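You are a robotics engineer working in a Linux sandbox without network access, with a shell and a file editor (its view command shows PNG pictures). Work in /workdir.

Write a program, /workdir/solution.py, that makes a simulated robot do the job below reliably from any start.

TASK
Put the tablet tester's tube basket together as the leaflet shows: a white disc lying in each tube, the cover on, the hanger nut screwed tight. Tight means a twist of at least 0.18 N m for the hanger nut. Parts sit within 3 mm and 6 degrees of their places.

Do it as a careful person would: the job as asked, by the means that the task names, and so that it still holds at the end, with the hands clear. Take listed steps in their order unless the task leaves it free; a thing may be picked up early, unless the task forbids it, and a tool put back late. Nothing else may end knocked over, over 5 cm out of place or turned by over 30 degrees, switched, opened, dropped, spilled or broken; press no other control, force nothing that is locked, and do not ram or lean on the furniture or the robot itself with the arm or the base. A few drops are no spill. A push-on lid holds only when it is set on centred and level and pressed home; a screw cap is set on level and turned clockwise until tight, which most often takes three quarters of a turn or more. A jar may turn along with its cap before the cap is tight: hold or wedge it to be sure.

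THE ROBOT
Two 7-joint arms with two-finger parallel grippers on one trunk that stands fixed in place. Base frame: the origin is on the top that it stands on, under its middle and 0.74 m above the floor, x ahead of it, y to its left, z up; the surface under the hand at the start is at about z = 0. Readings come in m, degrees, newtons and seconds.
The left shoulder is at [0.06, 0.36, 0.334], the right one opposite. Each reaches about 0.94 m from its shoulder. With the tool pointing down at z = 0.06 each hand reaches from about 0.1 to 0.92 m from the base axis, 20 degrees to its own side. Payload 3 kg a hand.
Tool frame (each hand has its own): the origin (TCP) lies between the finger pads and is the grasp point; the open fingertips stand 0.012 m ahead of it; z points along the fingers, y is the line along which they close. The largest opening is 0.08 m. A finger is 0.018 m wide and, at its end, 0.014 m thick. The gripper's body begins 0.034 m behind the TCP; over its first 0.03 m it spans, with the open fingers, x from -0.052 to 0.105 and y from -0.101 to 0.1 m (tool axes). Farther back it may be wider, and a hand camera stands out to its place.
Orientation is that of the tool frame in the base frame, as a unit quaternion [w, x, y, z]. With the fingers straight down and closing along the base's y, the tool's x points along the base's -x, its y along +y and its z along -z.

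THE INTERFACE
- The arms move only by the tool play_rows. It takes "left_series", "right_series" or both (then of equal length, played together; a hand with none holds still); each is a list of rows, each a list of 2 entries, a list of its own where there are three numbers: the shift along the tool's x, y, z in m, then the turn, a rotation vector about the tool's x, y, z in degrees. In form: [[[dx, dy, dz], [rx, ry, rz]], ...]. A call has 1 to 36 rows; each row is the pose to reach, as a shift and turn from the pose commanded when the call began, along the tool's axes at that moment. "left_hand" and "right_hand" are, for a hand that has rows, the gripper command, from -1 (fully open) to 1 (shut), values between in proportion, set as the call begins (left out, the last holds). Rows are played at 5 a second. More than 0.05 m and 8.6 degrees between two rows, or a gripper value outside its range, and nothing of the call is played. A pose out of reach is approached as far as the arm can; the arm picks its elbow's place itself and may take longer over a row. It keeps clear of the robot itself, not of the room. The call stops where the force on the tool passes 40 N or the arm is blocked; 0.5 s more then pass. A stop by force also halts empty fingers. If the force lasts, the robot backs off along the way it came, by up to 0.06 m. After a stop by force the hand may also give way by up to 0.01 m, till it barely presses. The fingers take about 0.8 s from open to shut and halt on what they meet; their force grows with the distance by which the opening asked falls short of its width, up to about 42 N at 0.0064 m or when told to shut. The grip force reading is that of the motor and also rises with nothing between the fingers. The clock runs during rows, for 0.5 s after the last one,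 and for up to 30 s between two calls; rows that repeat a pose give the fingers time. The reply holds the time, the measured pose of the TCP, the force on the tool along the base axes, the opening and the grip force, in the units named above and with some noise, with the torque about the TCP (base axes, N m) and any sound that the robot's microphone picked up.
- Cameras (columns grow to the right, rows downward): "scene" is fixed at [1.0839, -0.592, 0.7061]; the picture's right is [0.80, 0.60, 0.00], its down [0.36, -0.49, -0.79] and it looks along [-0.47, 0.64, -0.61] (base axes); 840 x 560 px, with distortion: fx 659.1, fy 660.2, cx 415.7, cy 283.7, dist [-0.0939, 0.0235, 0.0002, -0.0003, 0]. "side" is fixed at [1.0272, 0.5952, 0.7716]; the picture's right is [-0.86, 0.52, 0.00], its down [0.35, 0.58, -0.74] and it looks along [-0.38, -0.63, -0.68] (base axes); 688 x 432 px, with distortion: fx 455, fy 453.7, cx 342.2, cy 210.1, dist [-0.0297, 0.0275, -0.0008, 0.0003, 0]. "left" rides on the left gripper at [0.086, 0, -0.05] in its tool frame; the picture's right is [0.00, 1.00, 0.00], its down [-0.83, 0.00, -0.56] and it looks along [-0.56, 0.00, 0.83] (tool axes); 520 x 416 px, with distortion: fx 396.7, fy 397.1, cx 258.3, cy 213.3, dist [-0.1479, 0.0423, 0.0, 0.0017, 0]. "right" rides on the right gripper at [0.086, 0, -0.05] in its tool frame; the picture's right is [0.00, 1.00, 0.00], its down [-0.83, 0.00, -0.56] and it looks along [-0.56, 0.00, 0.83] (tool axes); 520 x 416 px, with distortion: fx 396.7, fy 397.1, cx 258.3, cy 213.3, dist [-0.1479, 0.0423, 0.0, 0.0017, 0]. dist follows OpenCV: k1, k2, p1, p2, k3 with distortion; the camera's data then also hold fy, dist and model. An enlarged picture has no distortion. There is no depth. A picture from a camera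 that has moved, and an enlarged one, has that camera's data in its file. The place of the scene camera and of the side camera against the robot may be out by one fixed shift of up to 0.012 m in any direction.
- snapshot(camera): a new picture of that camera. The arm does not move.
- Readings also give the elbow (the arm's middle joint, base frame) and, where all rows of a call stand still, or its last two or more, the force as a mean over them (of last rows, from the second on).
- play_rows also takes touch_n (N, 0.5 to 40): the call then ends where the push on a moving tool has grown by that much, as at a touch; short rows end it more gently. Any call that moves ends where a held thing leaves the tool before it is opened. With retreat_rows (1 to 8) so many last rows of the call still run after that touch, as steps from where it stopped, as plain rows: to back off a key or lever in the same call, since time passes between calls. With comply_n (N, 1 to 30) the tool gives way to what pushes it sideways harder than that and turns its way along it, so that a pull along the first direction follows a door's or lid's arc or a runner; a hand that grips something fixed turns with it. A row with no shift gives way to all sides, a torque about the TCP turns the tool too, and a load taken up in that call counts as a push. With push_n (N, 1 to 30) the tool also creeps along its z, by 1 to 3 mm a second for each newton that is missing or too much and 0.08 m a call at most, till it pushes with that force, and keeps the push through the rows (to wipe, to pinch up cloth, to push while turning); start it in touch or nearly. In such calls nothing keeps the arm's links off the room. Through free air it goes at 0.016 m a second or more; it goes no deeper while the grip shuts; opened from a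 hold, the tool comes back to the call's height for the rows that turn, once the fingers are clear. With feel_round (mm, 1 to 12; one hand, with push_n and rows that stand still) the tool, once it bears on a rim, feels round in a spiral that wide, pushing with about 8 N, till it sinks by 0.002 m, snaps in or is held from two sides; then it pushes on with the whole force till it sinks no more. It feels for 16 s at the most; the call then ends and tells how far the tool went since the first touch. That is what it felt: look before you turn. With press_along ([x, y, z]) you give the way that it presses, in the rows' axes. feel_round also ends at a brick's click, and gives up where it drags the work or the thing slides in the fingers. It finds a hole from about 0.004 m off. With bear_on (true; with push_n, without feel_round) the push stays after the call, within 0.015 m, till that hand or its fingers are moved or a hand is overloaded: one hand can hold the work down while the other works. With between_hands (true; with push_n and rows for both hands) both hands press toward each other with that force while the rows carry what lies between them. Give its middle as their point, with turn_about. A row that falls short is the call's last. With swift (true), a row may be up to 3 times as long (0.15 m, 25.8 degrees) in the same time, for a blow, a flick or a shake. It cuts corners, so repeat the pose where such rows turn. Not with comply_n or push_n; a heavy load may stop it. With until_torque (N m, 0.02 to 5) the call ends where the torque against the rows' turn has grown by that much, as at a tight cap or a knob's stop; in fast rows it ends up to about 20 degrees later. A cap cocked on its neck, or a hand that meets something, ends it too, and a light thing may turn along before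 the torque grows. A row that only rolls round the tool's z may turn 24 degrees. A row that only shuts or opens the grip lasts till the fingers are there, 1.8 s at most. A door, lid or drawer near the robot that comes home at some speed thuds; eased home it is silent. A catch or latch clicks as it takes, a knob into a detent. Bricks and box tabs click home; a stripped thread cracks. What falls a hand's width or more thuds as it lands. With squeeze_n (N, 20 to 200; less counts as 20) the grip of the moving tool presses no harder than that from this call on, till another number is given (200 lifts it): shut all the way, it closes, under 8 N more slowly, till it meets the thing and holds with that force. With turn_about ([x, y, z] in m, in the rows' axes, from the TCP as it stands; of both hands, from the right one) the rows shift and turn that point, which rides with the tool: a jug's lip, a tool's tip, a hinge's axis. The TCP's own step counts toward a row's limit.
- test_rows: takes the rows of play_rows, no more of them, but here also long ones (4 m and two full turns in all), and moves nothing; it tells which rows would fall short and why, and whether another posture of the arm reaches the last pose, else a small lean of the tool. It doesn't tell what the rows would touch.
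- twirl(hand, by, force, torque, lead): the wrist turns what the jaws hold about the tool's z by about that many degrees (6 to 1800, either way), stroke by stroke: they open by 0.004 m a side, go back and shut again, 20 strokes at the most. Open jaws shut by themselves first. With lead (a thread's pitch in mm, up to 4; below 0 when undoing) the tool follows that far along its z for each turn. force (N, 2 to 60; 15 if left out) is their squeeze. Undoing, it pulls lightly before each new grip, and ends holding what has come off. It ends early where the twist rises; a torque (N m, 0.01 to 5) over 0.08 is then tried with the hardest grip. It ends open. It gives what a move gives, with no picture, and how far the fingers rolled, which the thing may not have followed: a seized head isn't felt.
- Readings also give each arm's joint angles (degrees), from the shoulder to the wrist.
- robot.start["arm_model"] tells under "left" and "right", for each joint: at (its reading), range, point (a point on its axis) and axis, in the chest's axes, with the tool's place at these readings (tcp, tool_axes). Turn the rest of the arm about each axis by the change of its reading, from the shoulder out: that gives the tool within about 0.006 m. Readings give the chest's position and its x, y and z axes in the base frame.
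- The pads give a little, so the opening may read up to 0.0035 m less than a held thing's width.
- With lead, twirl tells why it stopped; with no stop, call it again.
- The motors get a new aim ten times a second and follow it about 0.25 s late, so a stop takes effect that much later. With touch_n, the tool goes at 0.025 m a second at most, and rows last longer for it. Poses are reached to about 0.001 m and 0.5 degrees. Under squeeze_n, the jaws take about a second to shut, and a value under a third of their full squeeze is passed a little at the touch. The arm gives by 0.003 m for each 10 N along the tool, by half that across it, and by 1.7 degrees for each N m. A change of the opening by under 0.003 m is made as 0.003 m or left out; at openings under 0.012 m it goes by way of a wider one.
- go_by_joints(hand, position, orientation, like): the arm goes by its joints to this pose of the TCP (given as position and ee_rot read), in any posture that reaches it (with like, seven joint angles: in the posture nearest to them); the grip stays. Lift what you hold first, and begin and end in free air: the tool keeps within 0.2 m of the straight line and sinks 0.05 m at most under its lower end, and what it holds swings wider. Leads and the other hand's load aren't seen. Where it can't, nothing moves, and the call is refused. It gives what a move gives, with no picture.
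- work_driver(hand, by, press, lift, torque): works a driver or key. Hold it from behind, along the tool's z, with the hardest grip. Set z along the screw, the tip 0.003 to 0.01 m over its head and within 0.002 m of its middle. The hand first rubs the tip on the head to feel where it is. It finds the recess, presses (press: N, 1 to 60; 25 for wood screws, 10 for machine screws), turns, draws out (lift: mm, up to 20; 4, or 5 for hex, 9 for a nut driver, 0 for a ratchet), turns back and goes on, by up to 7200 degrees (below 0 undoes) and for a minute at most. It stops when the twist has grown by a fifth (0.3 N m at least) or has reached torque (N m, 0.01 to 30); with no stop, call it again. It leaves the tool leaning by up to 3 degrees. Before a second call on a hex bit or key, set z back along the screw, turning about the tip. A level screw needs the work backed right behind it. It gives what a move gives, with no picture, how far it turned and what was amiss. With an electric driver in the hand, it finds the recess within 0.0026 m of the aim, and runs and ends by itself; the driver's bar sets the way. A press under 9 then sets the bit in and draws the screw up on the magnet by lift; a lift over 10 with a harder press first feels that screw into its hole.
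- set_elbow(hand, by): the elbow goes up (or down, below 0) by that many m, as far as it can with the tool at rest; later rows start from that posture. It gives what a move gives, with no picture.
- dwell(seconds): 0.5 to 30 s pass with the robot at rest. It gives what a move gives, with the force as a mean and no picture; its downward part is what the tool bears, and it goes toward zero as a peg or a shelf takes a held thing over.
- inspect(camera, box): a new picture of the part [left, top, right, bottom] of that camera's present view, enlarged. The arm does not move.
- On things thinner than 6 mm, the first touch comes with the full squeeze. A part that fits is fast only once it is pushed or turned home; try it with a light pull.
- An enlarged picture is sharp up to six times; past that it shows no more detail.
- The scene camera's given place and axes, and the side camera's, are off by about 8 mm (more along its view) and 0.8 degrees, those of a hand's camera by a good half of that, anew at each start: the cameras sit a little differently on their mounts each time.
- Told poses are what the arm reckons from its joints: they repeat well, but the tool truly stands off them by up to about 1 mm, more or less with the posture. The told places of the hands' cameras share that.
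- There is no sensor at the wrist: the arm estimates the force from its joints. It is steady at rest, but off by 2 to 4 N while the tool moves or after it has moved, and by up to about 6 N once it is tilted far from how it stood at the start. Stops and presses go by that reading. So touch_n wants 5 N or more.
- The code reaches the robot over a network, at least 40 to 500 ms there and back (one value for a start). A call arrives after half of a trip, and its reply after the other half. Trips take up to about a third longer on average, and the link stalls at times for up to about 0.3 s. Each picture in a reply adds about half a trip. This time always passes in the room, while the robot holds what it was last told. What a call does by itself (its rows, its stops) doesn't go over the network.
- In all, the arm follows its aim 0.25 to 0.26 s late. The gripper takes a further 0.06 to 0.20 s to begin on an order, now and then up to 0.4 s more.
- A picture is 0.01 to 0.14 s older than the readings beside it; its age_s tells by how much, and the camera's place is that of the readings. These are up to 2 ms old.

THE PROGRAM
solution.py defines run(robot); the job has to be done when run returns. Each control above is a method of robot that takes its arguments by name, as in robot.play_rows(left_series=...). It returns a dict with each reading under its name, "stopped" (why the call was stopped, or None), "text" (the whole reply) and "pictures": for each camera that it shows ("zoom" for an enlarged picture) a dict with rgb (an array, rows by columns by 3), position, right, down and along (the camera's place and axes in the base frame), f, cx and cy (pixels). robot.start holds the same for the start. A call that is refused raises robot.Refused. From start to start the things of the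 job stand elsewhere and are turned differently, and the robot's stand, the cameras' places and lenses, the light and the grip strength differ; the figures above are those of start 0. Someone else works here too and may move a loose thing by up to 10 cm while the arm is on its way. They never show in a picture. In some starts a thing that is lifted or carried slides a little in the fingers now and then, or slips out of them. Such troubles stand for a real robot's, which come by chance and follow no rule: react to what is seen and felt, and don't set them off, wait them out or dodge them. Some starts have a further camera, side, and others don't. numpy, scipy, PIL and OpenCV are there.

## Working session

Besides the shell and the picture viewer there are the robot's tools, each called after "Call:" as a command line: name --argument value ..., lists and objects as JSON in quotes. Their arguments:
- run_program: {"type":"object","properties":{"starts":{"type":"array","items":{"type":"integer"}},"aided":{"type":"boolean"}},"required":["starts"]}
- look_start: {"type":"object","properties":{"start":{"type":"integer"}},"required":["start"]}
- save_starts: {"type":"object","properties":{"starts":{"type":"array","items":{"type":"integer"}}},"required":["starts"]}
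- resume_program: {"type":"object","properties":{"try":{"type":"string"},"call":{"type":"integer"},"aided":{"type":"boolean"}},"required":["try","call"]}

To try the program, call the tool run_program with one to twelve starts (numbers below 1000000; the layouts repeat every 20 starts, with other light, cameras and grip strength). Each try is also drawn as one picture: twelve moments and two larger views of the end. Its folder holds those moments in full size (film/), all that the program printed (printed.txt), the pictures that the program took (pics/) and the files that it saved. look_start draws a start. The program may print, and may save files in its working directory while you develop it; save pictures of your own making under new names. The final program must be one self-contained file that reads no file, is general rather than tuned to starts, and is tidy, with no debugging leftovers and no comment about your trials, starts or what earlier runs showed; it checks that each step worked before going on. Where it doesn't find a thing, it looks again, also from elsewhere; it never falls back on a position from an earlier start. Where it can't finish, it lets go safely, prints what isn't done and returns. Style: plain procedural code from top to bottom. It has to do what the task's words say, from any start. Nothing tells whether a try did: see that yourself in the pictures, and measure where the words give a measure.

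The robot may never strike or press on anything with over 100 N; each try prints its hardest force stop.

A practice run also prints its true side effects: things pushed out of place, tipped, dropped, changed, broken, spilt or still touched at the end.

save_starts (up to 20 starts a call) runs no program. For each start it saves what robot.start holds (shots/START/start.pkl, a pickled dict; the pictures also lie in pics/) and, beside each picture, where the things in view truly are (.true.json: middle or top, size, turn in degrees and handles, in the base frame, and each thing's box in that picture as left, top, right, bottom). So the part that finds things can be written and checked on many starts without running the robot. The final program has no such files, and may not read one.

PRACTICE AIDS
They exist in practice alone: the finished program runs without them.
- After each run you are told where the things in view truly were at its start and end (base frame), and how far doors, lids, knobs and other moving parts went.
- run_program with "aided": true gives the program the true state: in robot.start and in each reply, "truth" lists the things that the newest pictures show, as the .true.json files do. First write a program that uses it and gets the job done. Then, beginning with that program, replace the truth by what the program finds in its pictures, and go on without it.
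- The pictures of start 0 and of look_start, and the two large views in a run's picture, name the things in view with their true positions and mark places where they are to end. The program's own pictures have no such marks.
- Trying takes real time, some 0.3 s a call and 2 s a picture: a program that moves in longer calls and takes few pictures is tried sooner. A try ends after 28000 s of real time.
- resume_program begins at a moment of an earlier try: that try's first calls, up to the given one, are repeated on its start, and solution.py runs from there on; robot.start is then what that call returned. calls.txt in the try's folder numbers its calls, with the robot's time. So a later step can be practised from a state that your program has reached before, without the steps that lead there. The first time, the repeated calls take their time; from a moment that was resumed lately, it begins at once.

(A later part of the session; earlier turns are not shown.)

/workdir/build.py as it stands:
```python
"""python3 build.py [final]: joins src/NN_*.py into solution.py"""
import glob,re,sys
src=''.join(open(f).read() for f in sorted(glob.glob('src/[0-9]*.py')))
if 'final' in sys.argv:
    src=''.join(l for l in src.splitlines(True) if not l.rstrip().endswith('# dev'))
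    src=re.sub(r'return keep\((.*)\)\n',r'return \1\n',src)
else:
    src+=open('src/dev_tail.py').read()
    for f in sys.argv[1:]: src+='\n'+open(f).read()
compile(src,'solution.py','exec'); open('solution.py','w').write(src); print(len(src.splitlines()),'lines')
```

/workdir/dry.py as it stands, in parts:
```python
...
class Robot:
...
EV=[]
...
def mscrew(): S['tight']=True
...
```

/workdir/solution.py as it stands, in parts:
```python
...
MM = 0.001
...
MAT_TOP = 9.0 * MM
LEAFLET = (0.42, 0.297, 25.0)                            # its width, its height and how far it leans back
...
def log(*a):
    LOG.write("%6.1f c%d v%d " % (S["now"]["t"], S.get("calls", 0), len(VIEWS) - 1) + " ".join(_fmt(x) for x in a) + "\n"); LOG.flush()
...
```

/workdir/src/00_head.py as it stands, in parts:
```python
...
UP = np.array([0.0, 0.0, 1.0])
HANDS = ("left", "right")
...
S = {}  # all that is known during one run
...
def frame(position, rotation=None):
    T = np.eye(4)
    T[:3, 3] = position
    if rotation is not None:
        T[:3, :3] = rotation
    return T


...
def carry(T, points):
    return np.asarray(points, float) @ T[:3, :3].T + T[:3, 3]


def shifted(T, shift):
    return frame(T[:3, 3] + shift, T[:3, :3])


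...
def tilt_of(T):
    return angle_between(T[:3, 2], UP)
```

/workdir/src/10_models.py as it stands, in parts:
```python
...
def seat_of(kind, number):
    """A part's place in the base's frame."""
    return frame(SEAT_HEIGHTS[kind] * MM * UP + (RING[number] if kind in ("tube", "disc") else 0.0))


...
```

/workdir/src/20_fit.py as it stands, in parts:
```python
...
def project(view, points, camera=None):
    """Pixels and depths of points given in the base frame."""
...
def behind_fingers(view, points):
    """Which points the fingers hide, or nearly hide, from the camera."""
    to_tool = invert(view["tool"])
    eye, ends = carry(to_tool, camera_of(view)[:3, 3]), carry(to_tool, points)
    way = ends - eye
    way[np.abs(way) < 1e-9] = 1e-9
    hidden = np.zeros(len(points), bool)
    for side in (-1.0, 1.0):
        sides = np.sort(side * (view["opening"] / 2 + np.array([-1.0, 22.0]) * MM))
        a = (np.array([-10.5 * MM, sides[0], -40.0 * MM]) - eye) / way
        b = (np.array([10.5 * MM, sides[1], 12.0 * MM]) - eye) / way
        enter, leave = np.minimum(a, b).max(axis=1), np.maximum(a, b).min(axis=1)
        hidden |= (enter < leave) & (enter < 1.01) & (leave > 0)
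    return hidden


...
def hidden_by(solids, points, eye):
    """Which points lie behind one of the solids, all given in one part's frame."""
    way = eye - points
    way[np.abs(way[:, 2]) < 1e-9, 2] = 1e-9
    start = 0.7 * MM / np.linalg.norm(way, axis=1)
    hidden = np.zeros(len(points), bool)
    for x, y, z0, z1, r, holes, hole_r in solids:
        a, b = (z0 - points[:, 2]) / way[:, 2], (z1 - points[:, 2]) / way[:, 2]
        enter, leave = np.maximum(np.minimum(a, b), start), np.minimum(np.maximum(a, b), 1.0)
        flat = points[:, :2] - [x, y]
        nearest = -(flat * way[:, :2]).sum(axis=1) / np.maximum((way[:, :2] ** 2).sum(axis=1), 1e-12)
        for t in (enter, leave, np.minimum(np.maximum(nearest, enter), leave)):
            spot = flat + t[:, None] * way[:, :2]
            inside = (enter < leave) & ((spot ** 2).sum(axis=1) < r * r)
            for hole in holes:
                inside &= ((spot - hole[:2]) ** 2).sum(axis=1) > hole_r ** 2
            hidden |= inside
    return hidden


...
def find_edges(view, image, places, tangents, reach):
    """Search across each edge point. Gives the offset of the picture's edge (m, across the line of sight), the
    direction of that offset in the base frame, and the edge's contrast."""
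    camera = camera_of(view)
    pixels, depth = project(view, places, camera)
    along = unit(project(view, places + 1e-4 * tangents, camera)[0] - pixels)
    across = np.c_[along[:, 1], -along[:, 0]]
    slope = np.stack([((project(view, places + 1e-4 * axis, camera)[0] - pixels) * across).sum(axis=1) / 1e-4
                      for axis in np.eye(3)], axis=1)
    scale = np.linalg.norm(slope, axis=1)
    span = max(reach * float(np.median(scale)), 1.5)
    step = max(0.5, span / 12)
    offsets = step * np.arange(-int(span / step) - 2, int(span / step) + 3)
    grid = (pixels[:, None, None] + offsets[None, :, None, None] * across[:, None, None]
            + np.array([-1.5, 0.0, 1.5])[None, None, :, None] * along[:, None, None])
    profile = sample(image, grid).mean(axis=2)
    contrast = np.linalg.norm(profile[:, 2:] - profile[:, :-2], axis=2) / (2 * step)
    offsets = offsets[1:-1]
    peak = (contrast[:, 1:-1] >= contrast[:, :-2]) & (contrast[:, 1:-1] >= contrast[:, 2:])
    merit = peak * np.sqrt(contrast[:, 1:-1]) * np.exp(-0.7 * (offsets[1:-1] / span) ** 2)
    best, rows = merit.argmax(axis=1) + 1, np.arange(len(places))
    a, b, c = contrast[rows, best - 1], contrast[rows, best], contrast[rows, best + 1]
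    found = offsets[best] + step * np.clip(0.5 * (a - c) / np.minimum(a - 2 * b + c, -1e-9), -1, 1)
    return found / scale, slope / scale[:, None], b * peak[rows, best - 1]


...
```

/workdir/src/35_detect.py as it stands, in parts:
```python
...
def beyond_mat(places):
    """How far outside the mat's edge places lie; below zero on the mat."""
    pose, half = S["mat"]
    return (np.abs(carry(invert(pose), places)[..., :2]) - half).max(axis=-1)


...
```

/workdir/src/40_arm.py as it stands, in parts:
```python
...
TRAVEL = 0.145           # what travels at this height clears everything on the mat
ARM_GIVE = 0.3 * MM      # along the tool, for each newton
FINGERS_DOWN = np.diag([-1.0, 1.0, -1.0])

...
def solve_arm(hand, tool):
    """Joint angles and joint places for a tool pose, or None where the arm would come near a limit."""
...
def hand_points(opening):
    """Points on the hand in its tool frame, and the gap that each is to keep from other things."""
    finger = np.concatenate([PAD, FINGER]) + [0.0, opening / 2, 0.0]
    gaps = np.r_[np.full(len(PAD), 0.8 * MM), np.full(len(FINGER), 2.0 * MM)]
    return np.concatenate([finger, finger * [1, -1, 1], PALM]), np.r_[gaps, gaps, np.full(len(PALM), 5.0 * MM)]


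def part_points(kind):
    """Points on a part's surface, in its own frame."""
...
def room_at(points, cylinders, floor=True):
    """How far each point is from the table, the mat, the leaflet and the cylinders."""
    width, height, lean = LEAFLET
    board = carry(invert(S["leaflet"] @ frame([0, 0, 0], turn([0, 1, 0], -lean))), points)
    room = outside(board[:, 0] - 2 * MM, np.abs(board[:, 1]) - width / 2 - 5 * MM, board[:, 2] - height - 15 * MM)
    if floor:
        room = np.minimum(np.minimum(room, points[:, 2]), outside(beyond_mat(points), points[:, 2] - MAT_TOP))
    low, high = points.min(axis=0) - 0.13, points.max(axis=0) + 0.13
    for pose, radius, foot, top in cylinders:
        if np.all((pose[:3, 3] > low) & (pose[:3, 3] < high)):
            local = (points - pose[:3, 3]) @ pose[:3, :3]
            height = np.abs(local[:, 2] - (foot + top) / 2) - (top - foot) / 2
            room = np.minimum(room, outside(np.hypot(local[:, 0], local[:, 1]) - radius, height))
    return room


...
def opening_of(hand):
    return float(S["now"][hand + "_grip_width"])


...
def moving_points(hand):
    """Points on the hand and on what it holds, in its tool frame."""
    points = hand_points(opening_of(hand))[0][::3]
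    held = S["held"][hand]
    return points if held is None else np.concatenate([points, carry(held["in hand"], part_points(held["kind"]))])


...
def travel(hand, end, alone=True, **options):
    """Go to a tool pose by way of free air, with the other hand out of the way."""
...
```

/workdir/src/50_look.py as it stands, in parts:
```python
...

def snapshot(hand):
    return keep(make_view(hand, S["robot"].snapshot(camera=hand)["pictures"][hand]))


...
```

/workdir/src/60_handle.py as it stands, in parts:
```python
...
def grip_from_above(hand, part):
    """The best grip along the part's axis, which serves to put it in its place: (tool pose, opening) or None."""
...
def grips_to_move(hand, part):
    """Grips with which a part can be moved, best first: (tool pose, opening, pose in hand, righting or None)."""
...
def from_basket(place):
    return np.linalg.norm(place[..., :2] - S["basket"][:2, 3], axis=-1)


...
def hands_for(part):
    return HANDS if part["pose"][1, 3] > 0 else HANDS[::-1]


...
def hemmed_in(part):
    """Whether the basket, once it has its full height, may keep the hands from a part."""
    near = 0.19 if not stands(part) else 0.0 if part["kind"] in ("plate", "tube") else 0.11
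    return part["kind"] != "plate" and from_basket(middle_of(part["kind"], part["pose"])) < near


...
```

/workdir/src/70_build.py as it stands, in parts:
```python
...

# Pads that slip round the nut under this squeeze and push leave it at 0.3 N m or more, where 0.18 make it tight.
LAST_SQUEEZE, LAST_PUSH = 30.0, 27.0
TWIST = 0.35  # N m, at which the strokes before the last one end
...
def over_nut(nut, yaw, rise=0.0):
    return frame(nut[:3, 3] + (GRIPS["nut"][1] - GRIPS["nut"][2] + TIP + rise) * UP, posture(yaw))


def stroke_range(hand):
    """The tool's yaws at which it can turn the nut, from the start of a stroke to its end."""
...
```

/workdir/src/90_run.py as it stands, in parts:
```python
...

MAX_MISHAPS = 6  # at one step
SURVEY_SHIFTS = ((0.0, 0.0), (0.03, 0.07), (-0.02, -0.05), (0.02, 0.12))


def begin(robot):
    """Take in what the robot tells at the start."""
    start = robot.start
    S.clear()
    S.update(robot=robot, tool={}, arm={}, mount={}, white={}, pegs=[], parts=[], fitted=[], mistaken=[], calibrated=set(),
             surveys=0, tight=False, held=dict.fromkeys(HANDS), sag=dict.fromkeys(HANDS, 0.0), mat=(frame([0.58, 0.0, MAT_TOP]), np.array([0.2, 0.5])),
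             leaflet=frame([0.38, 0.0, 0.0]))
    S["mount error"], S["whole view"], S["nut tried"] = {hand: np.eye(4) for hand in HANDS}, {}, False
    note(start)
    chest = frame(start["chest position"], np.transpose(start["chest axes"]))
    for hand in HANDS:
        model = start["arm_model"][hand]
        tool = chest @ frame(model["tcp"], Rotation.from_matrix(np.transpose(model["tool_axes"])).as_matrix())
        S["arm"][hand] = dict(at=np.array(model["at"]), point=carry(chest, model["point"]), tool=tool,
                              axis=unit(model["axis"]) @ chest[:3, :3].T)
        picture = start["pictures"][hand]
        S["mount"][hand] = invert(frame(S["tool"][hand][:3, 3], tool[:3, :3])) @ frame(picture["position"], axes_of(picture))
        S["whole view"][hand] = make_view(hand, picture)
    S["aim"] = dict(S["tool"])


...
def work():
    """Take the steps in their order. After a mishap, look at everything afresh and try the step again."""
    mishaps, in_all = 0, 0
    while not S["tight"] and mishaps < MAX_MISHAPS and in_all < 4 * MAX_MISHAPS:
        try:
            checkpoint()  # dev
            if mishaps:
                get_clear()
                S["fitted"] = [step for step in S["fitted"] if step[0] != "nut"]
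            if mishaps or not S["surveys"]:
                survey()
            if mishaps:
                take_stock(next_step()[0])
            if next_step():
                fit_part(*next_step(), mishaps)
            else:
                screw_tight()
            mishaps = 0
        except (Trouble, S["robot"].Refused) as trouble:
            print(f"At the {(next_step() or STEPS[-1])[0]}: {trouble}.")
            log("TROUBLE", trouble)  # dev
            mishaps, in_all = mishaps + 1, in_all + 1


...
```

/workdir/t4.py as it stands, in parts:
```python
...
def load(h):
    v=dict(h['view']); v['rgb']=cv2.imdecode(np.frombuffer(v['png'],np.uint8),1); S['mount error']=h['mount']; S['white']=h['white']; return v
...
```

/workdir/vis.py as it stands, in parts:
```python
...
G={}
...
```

```bash
cd /workdir && python3 - <<'EOF'
def sub(f,a,b):
    s=open(f).read(); assert s.count(a)==1,(f,a,s.count(a)); open(f,'w').write(s.replace(a,b))
sub('src/40_arm.py','''    low, high = points.min(axis=0) - 0.13, points.max(axis=0) + 0.13
    for pose, radius, foot, top in cylinders:
        if np.all((pose[:3, 3] > low) & (pose[:3, 3] < high)):
''','''    low, high = points[:, :2].min(axis=0) - 0.15, points[:, :2].max(axis=0) + 0.15
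    for pose, radius, foot, top in cylinders:
        if np.all((pose[:2, 3] > low) & (pose[:2, 3] < high)):
''')
sub('src/40_arm.py','''    """Points on the hand and on what it holds, in its tool frame."""
    points = hand_points(opening_of(hand))[0][::3]
    held = S["held"][hand]
    return points if held is None else np.concatenate([points, carry(held["in hand"], part_points(held["kind"]))])
''','''    """Points on the hand and on what it holds, in its tool frame. Empty fingers may open or shut on the way."""
    held = S["held"][hand]
    points = [hand_points(opening)[0][::3] for opening in ([opening_of(hand)] if held else [0.02, 0.05, 0.08])]
    return np.concatenate(points + ([carry(held["in hand"], part_points(held["kind"]))] if held else []))
''')
EOF
python3 build.py; cat dry.py | head -70
```

```text
2223 lines
"""planner dry run without the simulator: python3 dry.py seeds... (seed<20: real layout; else random)"""
from dv import *
import time,io,contextlib,copy
F=pickle.load(open('furn.pkl','rb'))
class Refused(Exception): pass
class Robot:
    Refused=Refused
    def __init__(s,n): s.start=pickle.load(open(f'shots/{n}/start.pkl','rb'))
EV=[]
def mplay(hand,poses,**o):
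    S['aim'][hand]=S['tool'][hand]=poses[-1]
    c=o.get(hand+'_hand')
    if c is not None: S['now'][hand+'_grip_width']=0.04*(1-c)
    for p in poses[::3]:
        if solve_arm(hand,p) is None and p[2,3]<0.25: EV.append('noIK')
    return None
def mclose(hand,kind,pose,width=None):
    ih=invert(S['tool'][hand])@pose; w=width_of(kind,ih); S['now'][hand+'_grip_width']=w-0.001
    S['held'][hand]={'kind':kind,'in hand':ih,'as gripped':ih,'pitch':angles_of(hand,S['tool'][hand])[1]}
def mlog(*a):
    if a[0]=='stand aside': EV.append(a[2][:2]+('' if a[5] else '~'))
    if a[0]=='TROUBLE': EV.append('!'+str(a[1]))
def mscrew(): S['tight']=True
G.update(play=mplay,close_on=mclose,log=mlog,keep=lambda v:v,checkpoint=lambda:None,against=lambda *a:'',screw_tight=mscrew,stroke=lambda *a:False,
    look_at=lambda hand,*a,**k:dict(hand=hand,tool=S['tool'][hand]),fit=lambda m,p,*a,**k:(p,1.0),survey=lambda:None,get_clear=lambda:None,take_stock=lambda k:None,
    part_in_basket=lambda h,k,n:S['basket']@seat_of(k,n))
def random_layout(rng,f):
    mat,half=f['mat']; S['pegs']=f['pegs']; S['parts']=[]
    def ok(kind,pose,gap):
        pts=carry(pose,part_points(kind)); pts[:,2]=0.012
        cyl=[(frame(np.r_[c[0][:2,3],0]) if tilt_of(c[0])<20 else shifted(c[0],[0,0,0.012-c[0][2,3]]),c[1],c[2]-0.02*(tilt_of(c[0])<20),c[3]+0.02*(tilt_of(c[0])<20)) for c in obstacles()]
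        mid=middle_of(kind,pose)*[1,1,0]+[0,0,0.012]
        return room_at(np.r_[pts,[mid]],cyl,floor=False).min()>gap and room_at(np.array([mid]),cyl,floor=False).min()>MODELS[kind]['radius']+gap
    while True:
        S.pop('basket',None); b=carry(mat,[rng.uniform(-.09,.09),rng.uniform(-.06,.04),0])
        if ok('base',frame(b),0.03): break
    S['basket']=frame(b,turn(UP,rng.uniform(0,360)))
    for kind in ['plate','cover','nut','spacer']+['tube']*6+['disc']*6:
        for tries in range(2000):
            lo,hi={'plate':(0,.25),'cover':(0,.36),'nut':(-.15,.1),'spacer':(-.12,.12),'tube':(-.4,.05),'disc':(-.02,.38)}[kind]
            place=carry(mat,[rng.uniform(-.15,.15),rng.uniform(lo,hi),0])
            if kind in('nut','spacer') and from_basket(place)>0.145: continue
            lying=rng.random()<{'nut':.8,'tube':.1,'disc':.06}.get(kind,0)
            if beyond_mat(place)>-MODELS[kind]['radius']*0.6 and beyond_mat(place)<MODELS[kind]['radius']*1.1:
                ps=resting_poses(kind,place)
                if (kind=='disc' and .0065>beyond_mat(place)>.0045) or (kind in('plate','cover') and .008>beyond_mat(place)>0): pose=ps[-1]
                else: continue
            else: pose=resting(kind,place,heading(rng.uniform(0,360)) if lying else UP)
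            pose=pose@frame([0,0,0],turn(UP,rng.uniform(0,360)))
            if lying and kind in('tube','nut') and len({ground(p) for p in carry(pose,part_points(kind))})>1: continue
            if ok(kind,pose,0.018): S['parts'].append(dict(kind=kind,pose=pose,support=.9)); break
def sketch(seed):
    im=np.full((400,600,3),235,np.uint8); c=S['basket'][:3,3]
    P=lambda p:np.round(np.stack([300-(p[...,1]-c[1])*1e3*.75,200-(p[...,0]-0.56)*1e3*.75],-1)).astype(np.int32)
    mat,h=S['mat']; cv2.fillConvexPoly(im,P(carry(mat,[[a*h[0],b*h[1],0] for a,b in((1,1),(1,-1),(-1,-1),(-1,1))])),(150,200,150))
    cv2.polylines(im,[P(carry(S['leaflet'],[[0,.21,0],[0,-.21,0],[-.12,-.21,0],[-.12,.21,0]]))],True,(0,0,0),2)
    cv2.circle(im,tuple(P(c)),35,(200,50,0),-1)
    for r in carry(S['basket'],RODS): cv2.circle(im,tuple(P(r)),3,(255,255,255),-1)
    for p in S['pegs']: cv2.circle(im,tuple(P(p)),7,(0,0,0),-1)
    for p in S['parts']:
        cv2.fillConvexPoly(im,cv2.convexHull(P(carry(p['pose'],part_points(p['kind'])))),dict(nut=(0,170,220),tube=(255,200,100),disc=(255,255,255),plate=(255,0,0)).get(p['kind'],(120,120,120)))
        if tilt_of(p['pose'])>4: cv2.putText(im,'%d'%tilt_of(p['pose']),tuple(P(p['pose'][:3,3])),0,.4,(0,0,255),1)
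    cv2.putText(im,'%d @%d'%(seed,len(S['fitted'])),(5,20),0,.7,(0,0,255),2); return im
def one(seed):
    del EV[:]; rng=np.random.default_rng(seed); n=seed if seed<20 else list(F)[seed%len(F)]; f=copy.deepcopy(F[n])
    begin(Robot(n)); S['now']=dict(S['now']); S.update(surveys=1,mat=f['mat'],leaflet=f['leaflet'],table=f['table'],basket=f['basket'],parts=f['parts'],pegs=f['pegs'])
    if seed>=20: random_layout(rng,f)
    else:
        for p in S['parts']:
            p['support']=.9
```

```bash
cd /workdir && sed -i "s/def mclose(hand,kind,pose,width=None)/def mclose(hand,kind,pose,squeeze=None)/" dry.py && tail -n +70 dry.py | head -20; (time python3 dry.py $(seq 0 19) > v/dry1.txt 2>&1) 2>&1 | grep real & python3 dry.py $(seq 20 39) > v/dry2.txt 2>&1; wait; cat v/dry1.txt v/dry2.txt | cut -c1-140
```

```text
            p['support']=.9
            if tilt_of(p['pose'])<4: p['pose']=level(p['pose'],MAT_TOP*(p['pose'][2,3]>0.0045))
            if p['pose'][2,2]<-0.2: p['pose']=other_end_up(p['kind'],p['pose'])
    t0=time.time(); G['MAX_MISHAPS']=1
    with contextlib.redirect_stdout(io.StringIO()): work()
    if len(S['fitted'])<16: cv2.imwrite('v/dry%d.png'%seed,sketch(seed)); pickle.dump({k:v for k,v in S.items() if k not in('robot','whole view')},open('v/dry%d.pkl'%seed,'wb'))
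    left=[(p['kind'],(middle_of(p['kind'],p['pose'])*1e3).round().astype(int).tolist(),round(tilt_of(p['pose'])),'d',round(1e3*from_basket(middle_of(p['kind'],p['pose'])))) for p in S['parts'] if len(S['fitted'])<16 and p['kind']==STEPS[len(S['fitted'])][0]]
    return '%d %s %.0fs %s %s'%(seed,'ok' if len(S['fitted'])==16 else 'FAIL@%d'%len(S['fitted']),time.time()-t0,' '.join(dict.fromkeys(EV)) if len(EV)>9 else ' '.join(EV),left or '')
if __name__=='__main__':
    from multiprocessing import Pool
    seeds=[s for a in sys.argv[1:] for s in (list(F) if a=='real' else range(*map(int,a.split('-'))) if '-' in a else [int(a)])]
    with Pool(2) as P:
        for r in P.imap(one,seeds,1): print(r[:220],flush=True)
real	0m3.418s
multiprocessing.pool.RemoteTraceback: 
"""
Traceback (most recent call last):
  File "/workdir/dry.py", line 74, in one
    with contextlib.redirect_stdout(io.StringIO()): work()
                                                    ~~~~^^
  File "lib", line 2136, in work
  File "lib", line 2105, in fit_part
  File "lib", line 1734, in enter
  File "lib", line 1711, in aim
  File "lib", line 1470, in see_held
  File "lib", line 217, in camera_of
KeyError: 'told'
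"""

The above exception was the direct cause of the following exception:

Traceback (most recent call last):
  File "/workdir/dry.py", line 82, in <module>
    for r in P.imap(one,seeds,1): print(r[:220],flush=True)
             ~~~~~~^^^^^^^^^^^^^
KeyError: 'told'
multiprocessing.pool.RemoteTraceback: 
"""
Traceback (most recent call last):
  File "/workdir/dry.py", line 74, in one
    with contextlib.redirect_stdout(io.StringIO()): work()
                                                    ~~~~^^
  File "lib", line 2136, in work
  File "lib", line 2105, in fit_part
  File "lib", line 1734, in enter
  File "lib", line 1711, in aim
  File "lib", line 1470, in see_held
  File "lib", line 217, in camera_of
KeyError: 'told'
"""

The above exception was the direct cause of the following exception:

Traceback (most recent call last):
  File "/workdir/dry.py", line 82, in <module>
    for r in P.imap(one,seeds,1): print(r[:220],flush=True)
             ~~~~~~^^^^^^^^^^^^^
KeyError: 'told'
```

```bash
cd /workdir && python3 - <<'EOF'
s=open('dry.py').read()
s=s.replace("def mscrew(): S['tight']=True","""def mscrew():
    hand = max(hands_for(dict(pose=S["basket"])), key=lambda hand: len(stroke_range(hand))); yaws=stroke_range(hand)
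    if len(yaws)<10: EV.append('range%d'%len(yaws))
    travel(hand, over_nut(S["basket"] @ seat_of("nut", 0), yaws[0], 0.043)); S['tight']=True""")
s=s.replace("take_stock=lambda k:None,","take_stock=lambda k:None,see_held=lambda *a:None,see_basket=lambda *a:None,see_seat=lambda k,n,*a:S['basket']@seat_of(k,n),")
s=s.replace("'as gripped':ih,","'as gripped':ih,'down':UP,")
open('dry.py','w').write(s)
EOF
time python3 dry.py real 20-50 2>&1 | cut -c1-150
```

```text
multiprocessing.pool.RemoteTraceback: 
"""
Traceback (most recent call last):
  File "/workdir/dry.py", line 77, in one
    with contextlib.redirect_stdout(io.StringIO()): work()
                                                    ~~~~^^
  File "lib", line 2136, in work
  File "lib", line 2109, in fit_part
  File "lib", line 1894, in start_thread
TypeError: <lambda>() got an unexpected keyword argument 'until_torque'
"""

The above exception was the direct cause of the following exception:

Traceback (most recent call last):
  File "/workdir/dry.py", line 85, in <module>
    for r in P.imap(one,seeds,1): print(r[:220],flush=True)
             ~~~~~~^^^^^^^^^^^^^
TypeError: <lambda>() got an unexpected keyword argument 'until_torque'
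real	0m26.827s
user	0m52.905s
sys	0m0.072s
```

```bash
cd /workdir && sed -i 's/stroke=lambda \*a:False/stroke=lambda *a,**k:False/' dry.py && time python3 dry.py real 20-50 2>&1 | cut -c1-150
```

```text
Still running in the background as job /tmp/bash_jobs.1000/f235f1896c10 (pid 8192).
```

```bash
cat /tmp/bash_jobs.1000/f235f1896c10/stdout | awk '{printf "%s; ", $0} END{print ""}' | sed 's/  */ /g'
```

```text
0 ok 26s tu di ; 1 ok 36s nu~ tu tu nu ; 2 ok 28s nu tu di ; 3 FAIL@1 22s nu~ nu !no hand can get at the disc [('plate', [640, 109, 19], 0, 'd', 138)]; 4 ok 33s nu tu tu ; 6 ok 33s nu~ tu di nu ; 7 ok 32s nu~ di di nu ; 8 ok 28s nu di tu ; 12 ok 25s di di ; 13 ok 33s nu tu~ tu ; 14 FAIL@13 30s nu di !no hand can get at the disc [('disc', [713, 96, 5], 0, 'd', 251)]; 17 ok 29s nu~ nu ; 5 ok 21s nu ; 20 ok 22s nu ; 21 ok 25s nu tu ; 22 ok 23s nu ; 23 ok 32s nu~ di nu ; 24 ok 52s tu tu nu~ nu ; 25 ok 27s nu di di ; 26 ok 23s nu ; 27 ok 33s nu~ di di di nu ; 28 ok 24s di ; 29 ok 30s nu~ di nu ; 30 ok 65s nu tu~ tu di ; 31 ok 33s nu~ di di di nu ; 32 ok 30s nu~ nu ; 33 ok 31s nu di di co ; 34 ok 23s nu ; 35 ok 38s sp nu~ nu di noIK ; 36 ok 223s tu di nu~ nu ; 37 ok 59s tu sp nu ; 38 ok 29s nu~ nu ; 39 ok 139s tu nu~ nu ; 40 ok 64s tu tu nu di ; 41 ok 25s nu ; 42 ok 41s tu nu di ; 43 ok 27s nu~ nu ; 44 ok 25s di ; 45 ok 30s nu~ nu ; 46 ok 32s nu~ di nu ; 47 ok 25s nu ; 48 ok 45s nu~ tu~ tu noIK noIK noIK nu ; 49 ok 26s di di di ; 
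```

```bash
cd /workdir && cat > t17.py <<'EOF'
from dv import *
import dry
np.set_printoptions(precision=1,suppress=True)
for seed in (3,14):
    begin(dry.Robot(seed)); S.update(pickle.load(open(f'v/dry{seed}.pkl','rb')))
    for p in S['parts']:
        if p['kind']=='disc' and (seed==14 or hemmed_in(p)):
            print(seed,p['pose'][:3,3]*1e3,tilt_of(p['pose']),'beyond',beyond_mat(p['pose'][:3,3])*1e3,'d',from_basket(p['pose'][:3,3]),[ (bool(grip_from_above(h,p)),len(grips_to_move(h,p))) for h in HANDS])
            af=G['arm_fits']; G['arm_fits']=lambda h,t: solve_arm(h,t) is not None
            print('   no links',[ (bool(grip_from_above(h,p)),len(grips_to_move(h,p))) for h in HANDS]); G['arm_fits']=af
EOF
python3 t17.py; python3 -c "
import cv2,numpy as np
cv2.imwrite('/workdir/v/a.png',np.hstack([cv2.imread('/workdir/v/dry%d.png'%s) for s in (3,14)]))"
```

```text
3 [722.3  71.5   0. ] 0.0 beyond -0.6747663057552478 d 0.10882801976827712 [(False, 0), (False, 0)]
   no links [(False, 0), (False, 0)]
14 [713.   95.6   0. ] 0.0 beyond -10.030203412023209 d 0.2507127363259759 [(False, 0), (False, 0)]
   no links [(False, 0), (False, 0)]
```

View /workdir/v/a.png

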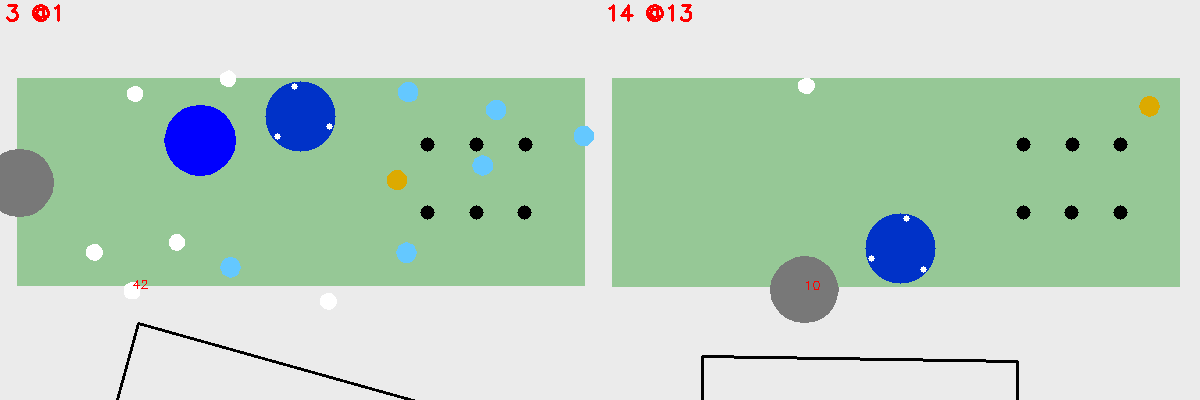

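```bash
cd /workdir && for s in 60 62 64 69; do grep -E "stroke|settling" runs/033_start$s/log.txt | awk '/stroke/{printf " [%s %d]", $5,$6} /settling/{printf " %s",$7} END{print ""}'; done; cat src/10_models.py src/30_calib.py; cat build.py
```

```text
 2.02 [False 132] -3.64 [True 25] [False 216] -4.53 [False 216] -4.45 [True 27] [False 215] -4.34 [False 216] -3.95 [False 216] -4.32 [False 215] -2.96 [False 215] -2.98 [False 215] -3.73 [False 215] -2.69 [True 75] [False 71] -5.74
 [False 126] -2.10 2.50 [False 215] -3.29 [False 216] -3.67 [False 215] -3.17 [False 216] -2.78 [False 215] -3.06 [False 215] -4.36 [False 216] [False 216] -2.88 [False 216] -2.96 [True 186] [False 71] -6.41
 2.10 [False 124] [False 216] -3.00 [False 216] -2.94 [False 215] -2.69 [False 216] -2.69 [False 216] -3.34 [False 215] -2.73 [True 88] [False 216] -3.59 [False 216] -3.66 [False 216] -3.61 [True 61] [False 71] -7.03 2.49
 2.25 -1.33 [False 130] [False 215] -2.96 [False 216] -3.36 [False 216] -3.48 [False 215] -3.54 [False 216] -4.78 [False 216] -2.85 [False 215] -3.83 [False 216] -4.58 [False 216] -3.81 [True 136] [False 71] -6.62 1.57


# ---------------------------------------------------------------- the parts

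MAT_TOP = 9.0 * MM
LEAFLET = (0.42, 0.297, 25.0)                            # its width, its height and how far it leans back
RING = 31.0 * MM * heading(60.0 * np.arange(6))          # the tubes' places round the post
RODS = 41.0 * MM * heading(90.0 + 120.0 * np.arange(3))
AXIS = np.zeros((1, 3))
SCATTER = np.r_[AXIS, 5 * MM * heading(60.0 * np.arange(6)), 10 * MM * heading(30.0 * np.arange(12))]
HOLES = np.r_[AXIS, 6.0 * MM * heading(90.0 * np.arange(4))]  # through a disc
ROUNDING = 1.2 * MM                                      # the radius of the nut's edges


def circles(centres, z, r, rule):
    """Circular edges, given in mm. The rule tells from where the edge shows: see edge_shows."""
    return [(c[0], c[1], z * MM, r * MM, rule) for c in centres]


def pillars(centres, z0, z1, r):
    return [(c[0], c[1], z0 * MM, z1 * MM, r * MM) for c in centres]


def solid(centres, z0, z1, r, holes=(), hole_r=0.0):
    return [(c[0], c[1], z0 * MM, z1 * MM, r * MM, holes, hole_r * MM) for c in centres]


# Each model stands on z = 0 of its own frame: circular edges, pillars whose sides show, and solids that hide edges.
MODELS = {
    "base": dict(
        circles=circles(RING, 11.75, 13.2, "near lip") + circles(RING, 6.0, 13.33, "far foot")
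        + circles(AXIS, 12.25, 47.0, "far top") + circles(AXIS, 108.0, 2.0, "top") + circles(RODS, 66.0, 0.75, "top"),
        pillars=pillars(AXIS, 20.0, 106.0, 2.96) + pillars(RODS, 20.0, 61.0, 1.95),
        solids=solid(AXIS, 6.0, 11.5, 46.5, RING, 13.7) + solid(AXIS, 12.0, 106.0, 2.8) + solid(RODS, 12.0, 63.0, 1.8),
        height=108.0 * MM, radius=47.0 * MM),
    "plate": dict(
        circles=circles(RING, 4.9, 13.2, "near lip") + circles(RING, 0.4, 13.35, "far foot")
        + circles(AXIS, 5.25, 46.95, "far top") + circles(AXIS, 0.5, 46.8, "near foot")
        + circles(AXIS, 19.7, 11.0, "near top") + circles(AXIS, 19.3, 3.35, "near lip")
        + circles(RODS, 4.9, 2.37, "near lip"),
        pillars=pillars(AXIS, 7.0, 19.0, 11.0),
        solids=solid(AXIS, 0.5, 4.8, 46.3, RING, 13.7) + solid(AXIS, 6.0, 19.2, 10.6, AXIS, 4.5),
        height=20.0 * MM, radius=47.0 * MM),
    "cover": dict(
        circles=circles(AXIS, 1.45, 45.0, "top") + circles(AXIS, 14.1, 9.0, "far top") + circles(AXIS, 14.5, 3.32, "top"),
        pillars=pillars(AXIS, 3.0, 13.0, 8.95),
        solids=solid(AXIS, 2.0, 13.8, 8.6, AXIS, 4.0),
        height=14.5 * MM, radius=45.0 * MM),
    "spacer": dict(
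        circles=circles(AXIS, 35.5, 7.97, "top rim") + circles(AXIS, 34.7, 3.35, "near lip")
        + circles(AXIS, 0.6, 7.97, "foot rim"),
        pillars=pillars(AXIS, 1.0, 35.0, 7.97), solids=[], height=36.0 * MM, radius=8.0 * MM),
    "tube": dict(
        circles=circles(AXIS, 77.2, 12.87, "top rim") + circles(AXIS, 77.2, 10.9, "top")
        + circles(AXIS, 0.3, 12.87, "foot rim") + circles(AXIS, 0.3, 10.9, "underside"),
        pillars=pillars(AXIS, 2.0, 75.5, 12.87), solids=[], height=77.5 * MM, radius=12.9 * MM),
    "disc": dict(
        circles=circles(AXIS, 9.0, 10.35, "top rim") + circles(AXIS, 0.5, 10.35, "foot rim"),
        pillars=pillars(AXIS, 1.0, 8.5, 10.35), solids=[], height=9.5 * MM, radius=10.35 * MM),
    "nut": dict(
        circles=circles(AXIS, 12.7, 11.6, "top outline") + circles(AXIS, 1.25, 11.6, "foot outline"),
        pillars=pillars(AXIS, 1.5, 12.5, 12.95) + pillars(AXIS, 20.0, 25.5, 3.0),
        solids=solid(AXIS, 0.6, 13.3, 11.9) + solid(AXIS, 13.0, 18.0, 6.0) + solid(AXIS, 18.0, 28.0, 2.2)
        + solid(AXIS, 29.0, 43.0, 5.5),
        height=44.0 * MM, radius=12.9 * MM, brass=True),
}
TUBE_MOUTH = dict(MODELS["tube"], circles=MODELS["tube"]["circles"][:2], pillars=[])
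DISC_FACE = dict(MODELS["disc"], pillars=[], circles=circles(HOLES, 9.5, 0.85, "top") + circles(AXIS, 9.5, 9.8, "top")
                 + circles(AXIS, 0.55, 10.35, "near foot"))
STEPS = ([("spacer", 0), ("plate", 0)] + [(kind, k) for kind in ("tube", "disc") for k in range(6)]
         + [("cover", 0), ("nut", 0)])
SEAT_HEIGHTS = {"spacer": 13.0, "plate": 49.0, "tube": 6.0, "disc": 6.0, "cover": 83.5, "nut": 98.0}


def has(kind):
    """Whether a part of this kind is on the basket."""
    return (kind, 0) in S["fitted"]


def seat_of(kind, number):
    """A part's place in the base's frame."""
    return frame(SEAT_HEIGHTS[kind] * MM * UP + (RING[number] if kind in ("tube", "disc") else 0.0))


def basket_model():
    """The edges of the base with all that has been put on it, but for the parts that lie too deep to show well."""
    whole = dict(circles=[], pillars=[], solids=[])
    for kind, seat in [("base", np.eye(4))] + [(kind, seat_of(kind, number)) for kind, number in S["fitted"]]:
        x, y, z = seat[:3, 3]
        model = MODELS[kind]
        if kind not in ("disc", "spacer"):
            whole["circles"] += [(a + x, b + y, c + z, *rest) for a, b, c, *rest in model["circles"]]
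            whole["pillars"] += [(a + x, b + y, c + z, d + z, r) for a, b, c, d, r in model["pillars"]]
            whole["solids"] += [(a + x, b + y, c + z, d + z, *rest) for a, b, c, d, *rest in model["solids"]]
        if kind == "spacer":
            whole["solids"] += solid(AXIS, 13.0, 49.0, 8.3)
        if kind == "cover":
            whole["solids"] += solid(AXIS, 83.0, 84.0, 44.3)
    return whole


def rough_shift(pose, view):
    """The level shift that lays the base's blue top, with its six grey pockets, best onto a picture."""
    circle = heading(30.0 * np.arange(12) + 30.0)
    blue = np.r_[43 * MM * circle[::2], 24 * MM * circle[::2], 12 * MM * circle] + 13 * MM * UP
    other = np.r_[RING + 9 * MM * UP, 55 * MM * circle + 6 * MM * UP]
    steps = np.arange(-30.0, 30.1, 1.5) * MM
    shifts = np.stack(np.meshgrid(steps, steps, [0.0]), axis=-1).reshape(-1, 1, 3)
    colours = cv2.GaussianBlur(colours_of(view), (0, 0), 6.0)
    bluish = (colours[..., 2] - colours[..., 1]) / (colours[..., 2] + 0.1)
    inside, around = (sample(bluish, project(view, carry(pose, spots) + shifts)[0]).mean(axis=1) for spots in (blue, other))
    return shifts[(inside - around).argmax(), 0]


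def fit_mount(model, pose, views, reach, prior):
    """Find how the camera truly sits on its mount, from views of one part from several sides.
    Each view may be shifted a little on its own, as the told poses of the arm are not exact."""
    hand, count = views[0]["hand"], len(views)
    start, shifts, support = pose, np.array([rough_shift(pose, view) for view in views]), 0.0
    for reach in [max(0.35 * MM, reach * 0.6 ** k) for k in (0, 0, 1, 2, 3, 4, 5, 6, 7)]:
        rows = []
        for k, view in enumerate(views):
            seen, told = shifted(pose, shifts[k]), view["told"][:3, :3]
            offset, change, weight, leeway = edge_rows(model, seen, view, reach)
            lever = change[:, 3:] + np.cross(seen[:3, 3] - camera_of(view)[:3, 3], change[:, :3])
            own = np.zeros((len(offset), 3 * count))
            own[:, 3 * k:3 * k + 3] = change[:, :3]
            rows.append((offset, np.c_[change, -change[:, :3] @ told, -lever @ told, own], weight, leeway))
        belief = np.diag(np.r_[np.diag(prior), np.diag(stiffness(5 * MM, 5 * MM, 0.6, 0.6)),
                               np.full(3 * count, (0.25 * MM) ** -2)])
        drift = np.r_[difference(pose, start), difference(S["mount error"][hand], np.eye(4)), shifts.ravel()]
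        step, support = robust_step(*(np.concatenate(part) for part in zip(*rows)), belief, drift)
        pose, shifts = nudged(pose, step[:6]), shifts + step[12:].reshape(-1, 3)
        S["mount error"][hand] = nudged(S["mount error"][hand], step[6:12])
    return pose, support
"""python3 build.py [final]: joins src/NN_*.py into solution.py"""
import glob,re,sys
src=''.join(open(f).read() for f in sorted(glob.glob('src/[0-9]*.py')))
if 'final' in sys.argv:
    src=''.join(l for l in src.splitlines(True) if not l.rstrip().endswith('# dev'))
    src=re.sub(r'return keep\((.*)\)\n',r'return \1\n',src)
else:
    src+=open('src/dev_tail.py').read()
    for f in sys.argv[1:]: src+='\n'+open(f).read()
compile(src,'solution.py','exec'); open('solution.py','w').write(src); print(len(src.splitlines()),'lines')
```

```bash
cd /workdir && python3 - <<'EOF'
def sub(f,a,b):
    s=open(f).read(); assert s.count(a)==1,(f,a,s.count(a)); open(f,'w').write(s.replace(a,b))
sub('src/40_arm.py','''ARM_GIVE = 0.3 * MM      # along the tool, for each newton
''','''UNSEEN = 0.29            # until the table has been surveyed, all below this height counts as taken
ARM_GIVE = 0.47 * MM     # how far the commanded pose lies beyond the tool for each newton of push
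''')
sub('src/40_arm.py','''    width, height, lean = LEAFLET
''','''    if "leaflet" not in S:
        return points[:, 2] - UNSEEN
    width, height, lean = LEAFLET
''')
sub('src/90_run.py','''    S.update(robot=robot, tool={}, arm={}, mount={}, white={}, pegs=[], parts=[], fitted=[], mistaken=[], calibrated=set(),
             surveys=0, tight=False, held=dict.fromkeys(HANDS), sag=dict.fromkeys(HANDS, 0.0), mat=(frame([0.58, 0.0, MAT_TOP]), np.array([0.2, 0.5])),
             leaflet=frame([0.38, 0.0, 0.0]))
''','''    S.update(robot=robot, tool={}, arm={}, mount={}, white={}, pegs=[], parts=[], fitted=[], mistaken=[], surveys=0,
             calibrated=set(), tight=False, held=dict.fromkeys(HANDS), sag=dict.fromkeys(HANDS, 0.0))
''')
sub('src/90_run.py','''MAX_MISHAPS = 6  # at one step
''','''MAX_MISHAPS = 6  # at one step
# Pictures that show something quite unforeseen may also end in an error of the arithmetic.
FAILURES = (Trouble, ArithmeticError, LookupError, ValueError, StopIteration, cv2.error)
''')
sub('src/90_run.py','''        except (Trouble, S["robot"].Refused) as trouble:
            print(f"At the''','''        except (*FAILURES, S["robot"].Refused) as trouble:
            log("ERROR", traceback.format_exc()) if not isinstance(trouble, Trouble) else None  # dev
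            print(f"At the''')
sub('src/90_run.py','''            except (Trouble, S["robot"].Refused) as trouble:
                print(f"While''','''            except (*FAILURES, S["robot"].Refused) as trouble:
                print(f"While''')
sub('src/70_build.py','''# Pads that slip round the nut under this squeeze and push leave it at 0.3 N m or more, where 0.18 make it tight.
''','''# With this squeeze and push (N), the pads and the mat each carry well over the 0.18 N m that make the nut tight.
''')
EOF
python3 build.py final; awk 'length>125{print FILENAME": "FNR": "length}' solution.py | wc -l; awk 'length>130' solution.py; python3 - <<'EOF'
import ast,re,collections
src=open('/workdir/solution.py').read()
t=ast.parse(src)
names=[n.name for n in t.body if isinstance(n,ast.FunctionDef)]+[x.id for n in t.body if isinstance(n,ast.Assign) for tg in n.targets for x in ast.walk(tg) if isinstance(x,ast.Name)]
for n in names:
    if len(re.findall(r'\b'+n+r'\b',src))<2: print('unused',n)
print([n for n,c in collections.Counter(names).items() if c>1])
# unused locals
for f in t.body:
    if isinstance(f,ast.FunctionDef):
        st={x.id for x in ast.walk(f) if isinstance(x,ast.Name) and isinstance(x.ctx,ast.Store)}|{a.arg for a in f.args.args}
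        ld={x.id for x in ast.walk(f) if isinstance(x,ast.Name) and isinstance(x.ctx,ast.Load)}
        if st-ld-{'_'}: print(f.name,'unused',st-ld-{'_'})
        if st&set(names): print(f.name,'shadows',st&set(names))
EOF
python3 build.py
```

```text
2139 lines
8
        for x, y, pitch in ((0.43, 0.07, 34), (0.43, 0.23, 34), (0.43, 0.39, 34), (0.63, 0.39, 20), (0.62, 0.23, 20), (0.60, 0.07, 18)):
        S["basket"], S["aim"][hand], S["tool"][hand] = (shifted(one, S["sag"][hand] * UP) for one in (pose, S["aim"][hand], S["tool"][hand]))
[]
behind_fingers shadows {'enter'}
hidden_by shadows {'enter'}
find_edges unused {'depth'}
plan_of unused {'sums'}
2228 lines
```

```bash
cd /workdir && python3 - <<'EOF'
def sub(f,a,b,n=1):
    s=open(f).read(); assert s.count(a)==n,(f,a,s.count(a)); open(f,'w').write(s.replace(a,b))
f='src/20_fit.py'
sub(f,'''        enter, leave = np.minimum(a, b).max(axis=1), np.maximum(a, b).min(axis=1)
        hidden |= (enter < leave) & (enter < 1.01) & (leave > 0)''','''        first, last = np.minimum(a, b).max(axis=1), np.maximum(a, b).min(axis=1)
        hidden |= (first < last) & (first < 1.01) & (last > 0)''')
sub(f,'''        enter, leave = np.maximum(np.minimum(a, b), start), np.minimum(np.maximum(a, b), 1.0)''','''        first, last = np.maximum(np.minimum(a, b), start), np.minimum(np.maximum(a, b), 1.0)''')
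sub(f,'''(enter, leave, np.minimum(np.maximum(nearest, enter), leave))''','''(first, last, np.minimum(np.maximum(nearest, first), last))''')
sub(f,'''inside = (enter < leave)''','''inside = (first < last)''')
sub(f,'''    pixels, depth = project(view, places, camera)
''','''    pixels = project(view, places, camera)[0]
''')
f='src/50_look.py'
sub(f,'''        for x, y, pitch in ((0.43, 0.07, 34), (0.43, 0.23, 34), (0.43, 0.39, 34), (0.63, 0.39, 20), (0.62, 0.23, 20), (0.60, 0.07, 18)):
''','''        for x, y, pitch in SURVEY:
''')
sub(f,'''def snapshot(hand):''','''# Where a hand's camera goes to survey its side of the table: ahead, outwards, and the tool's pitch.
SURVEY = ((0.43, 0.07, 34), (0.43, 0.23, 34), (0.43, 0.39, 34), (0.63, 0.39, 20), (0.62, 0.23, 20), (0.60, 0.07, 18))


def snapshot(hand):''')
sub(f,'''        S["basket"], S["aim"][hand], S["tool"][hand] = (shifted(one, S["sag"][hand] * UP) for one in (pose, S["aim"][hand], S["tool"][hand]))
''','''        S["basket"] = shifted(pose, S["sag"][hand] * UP)
        for poses in (S["aim"], S["tool"]):
            poses[hand] = shifted(poses[hand], S["sag"][hand] * UP)
''')
EOF
python3 build.py
```

```text
2234 lines
```

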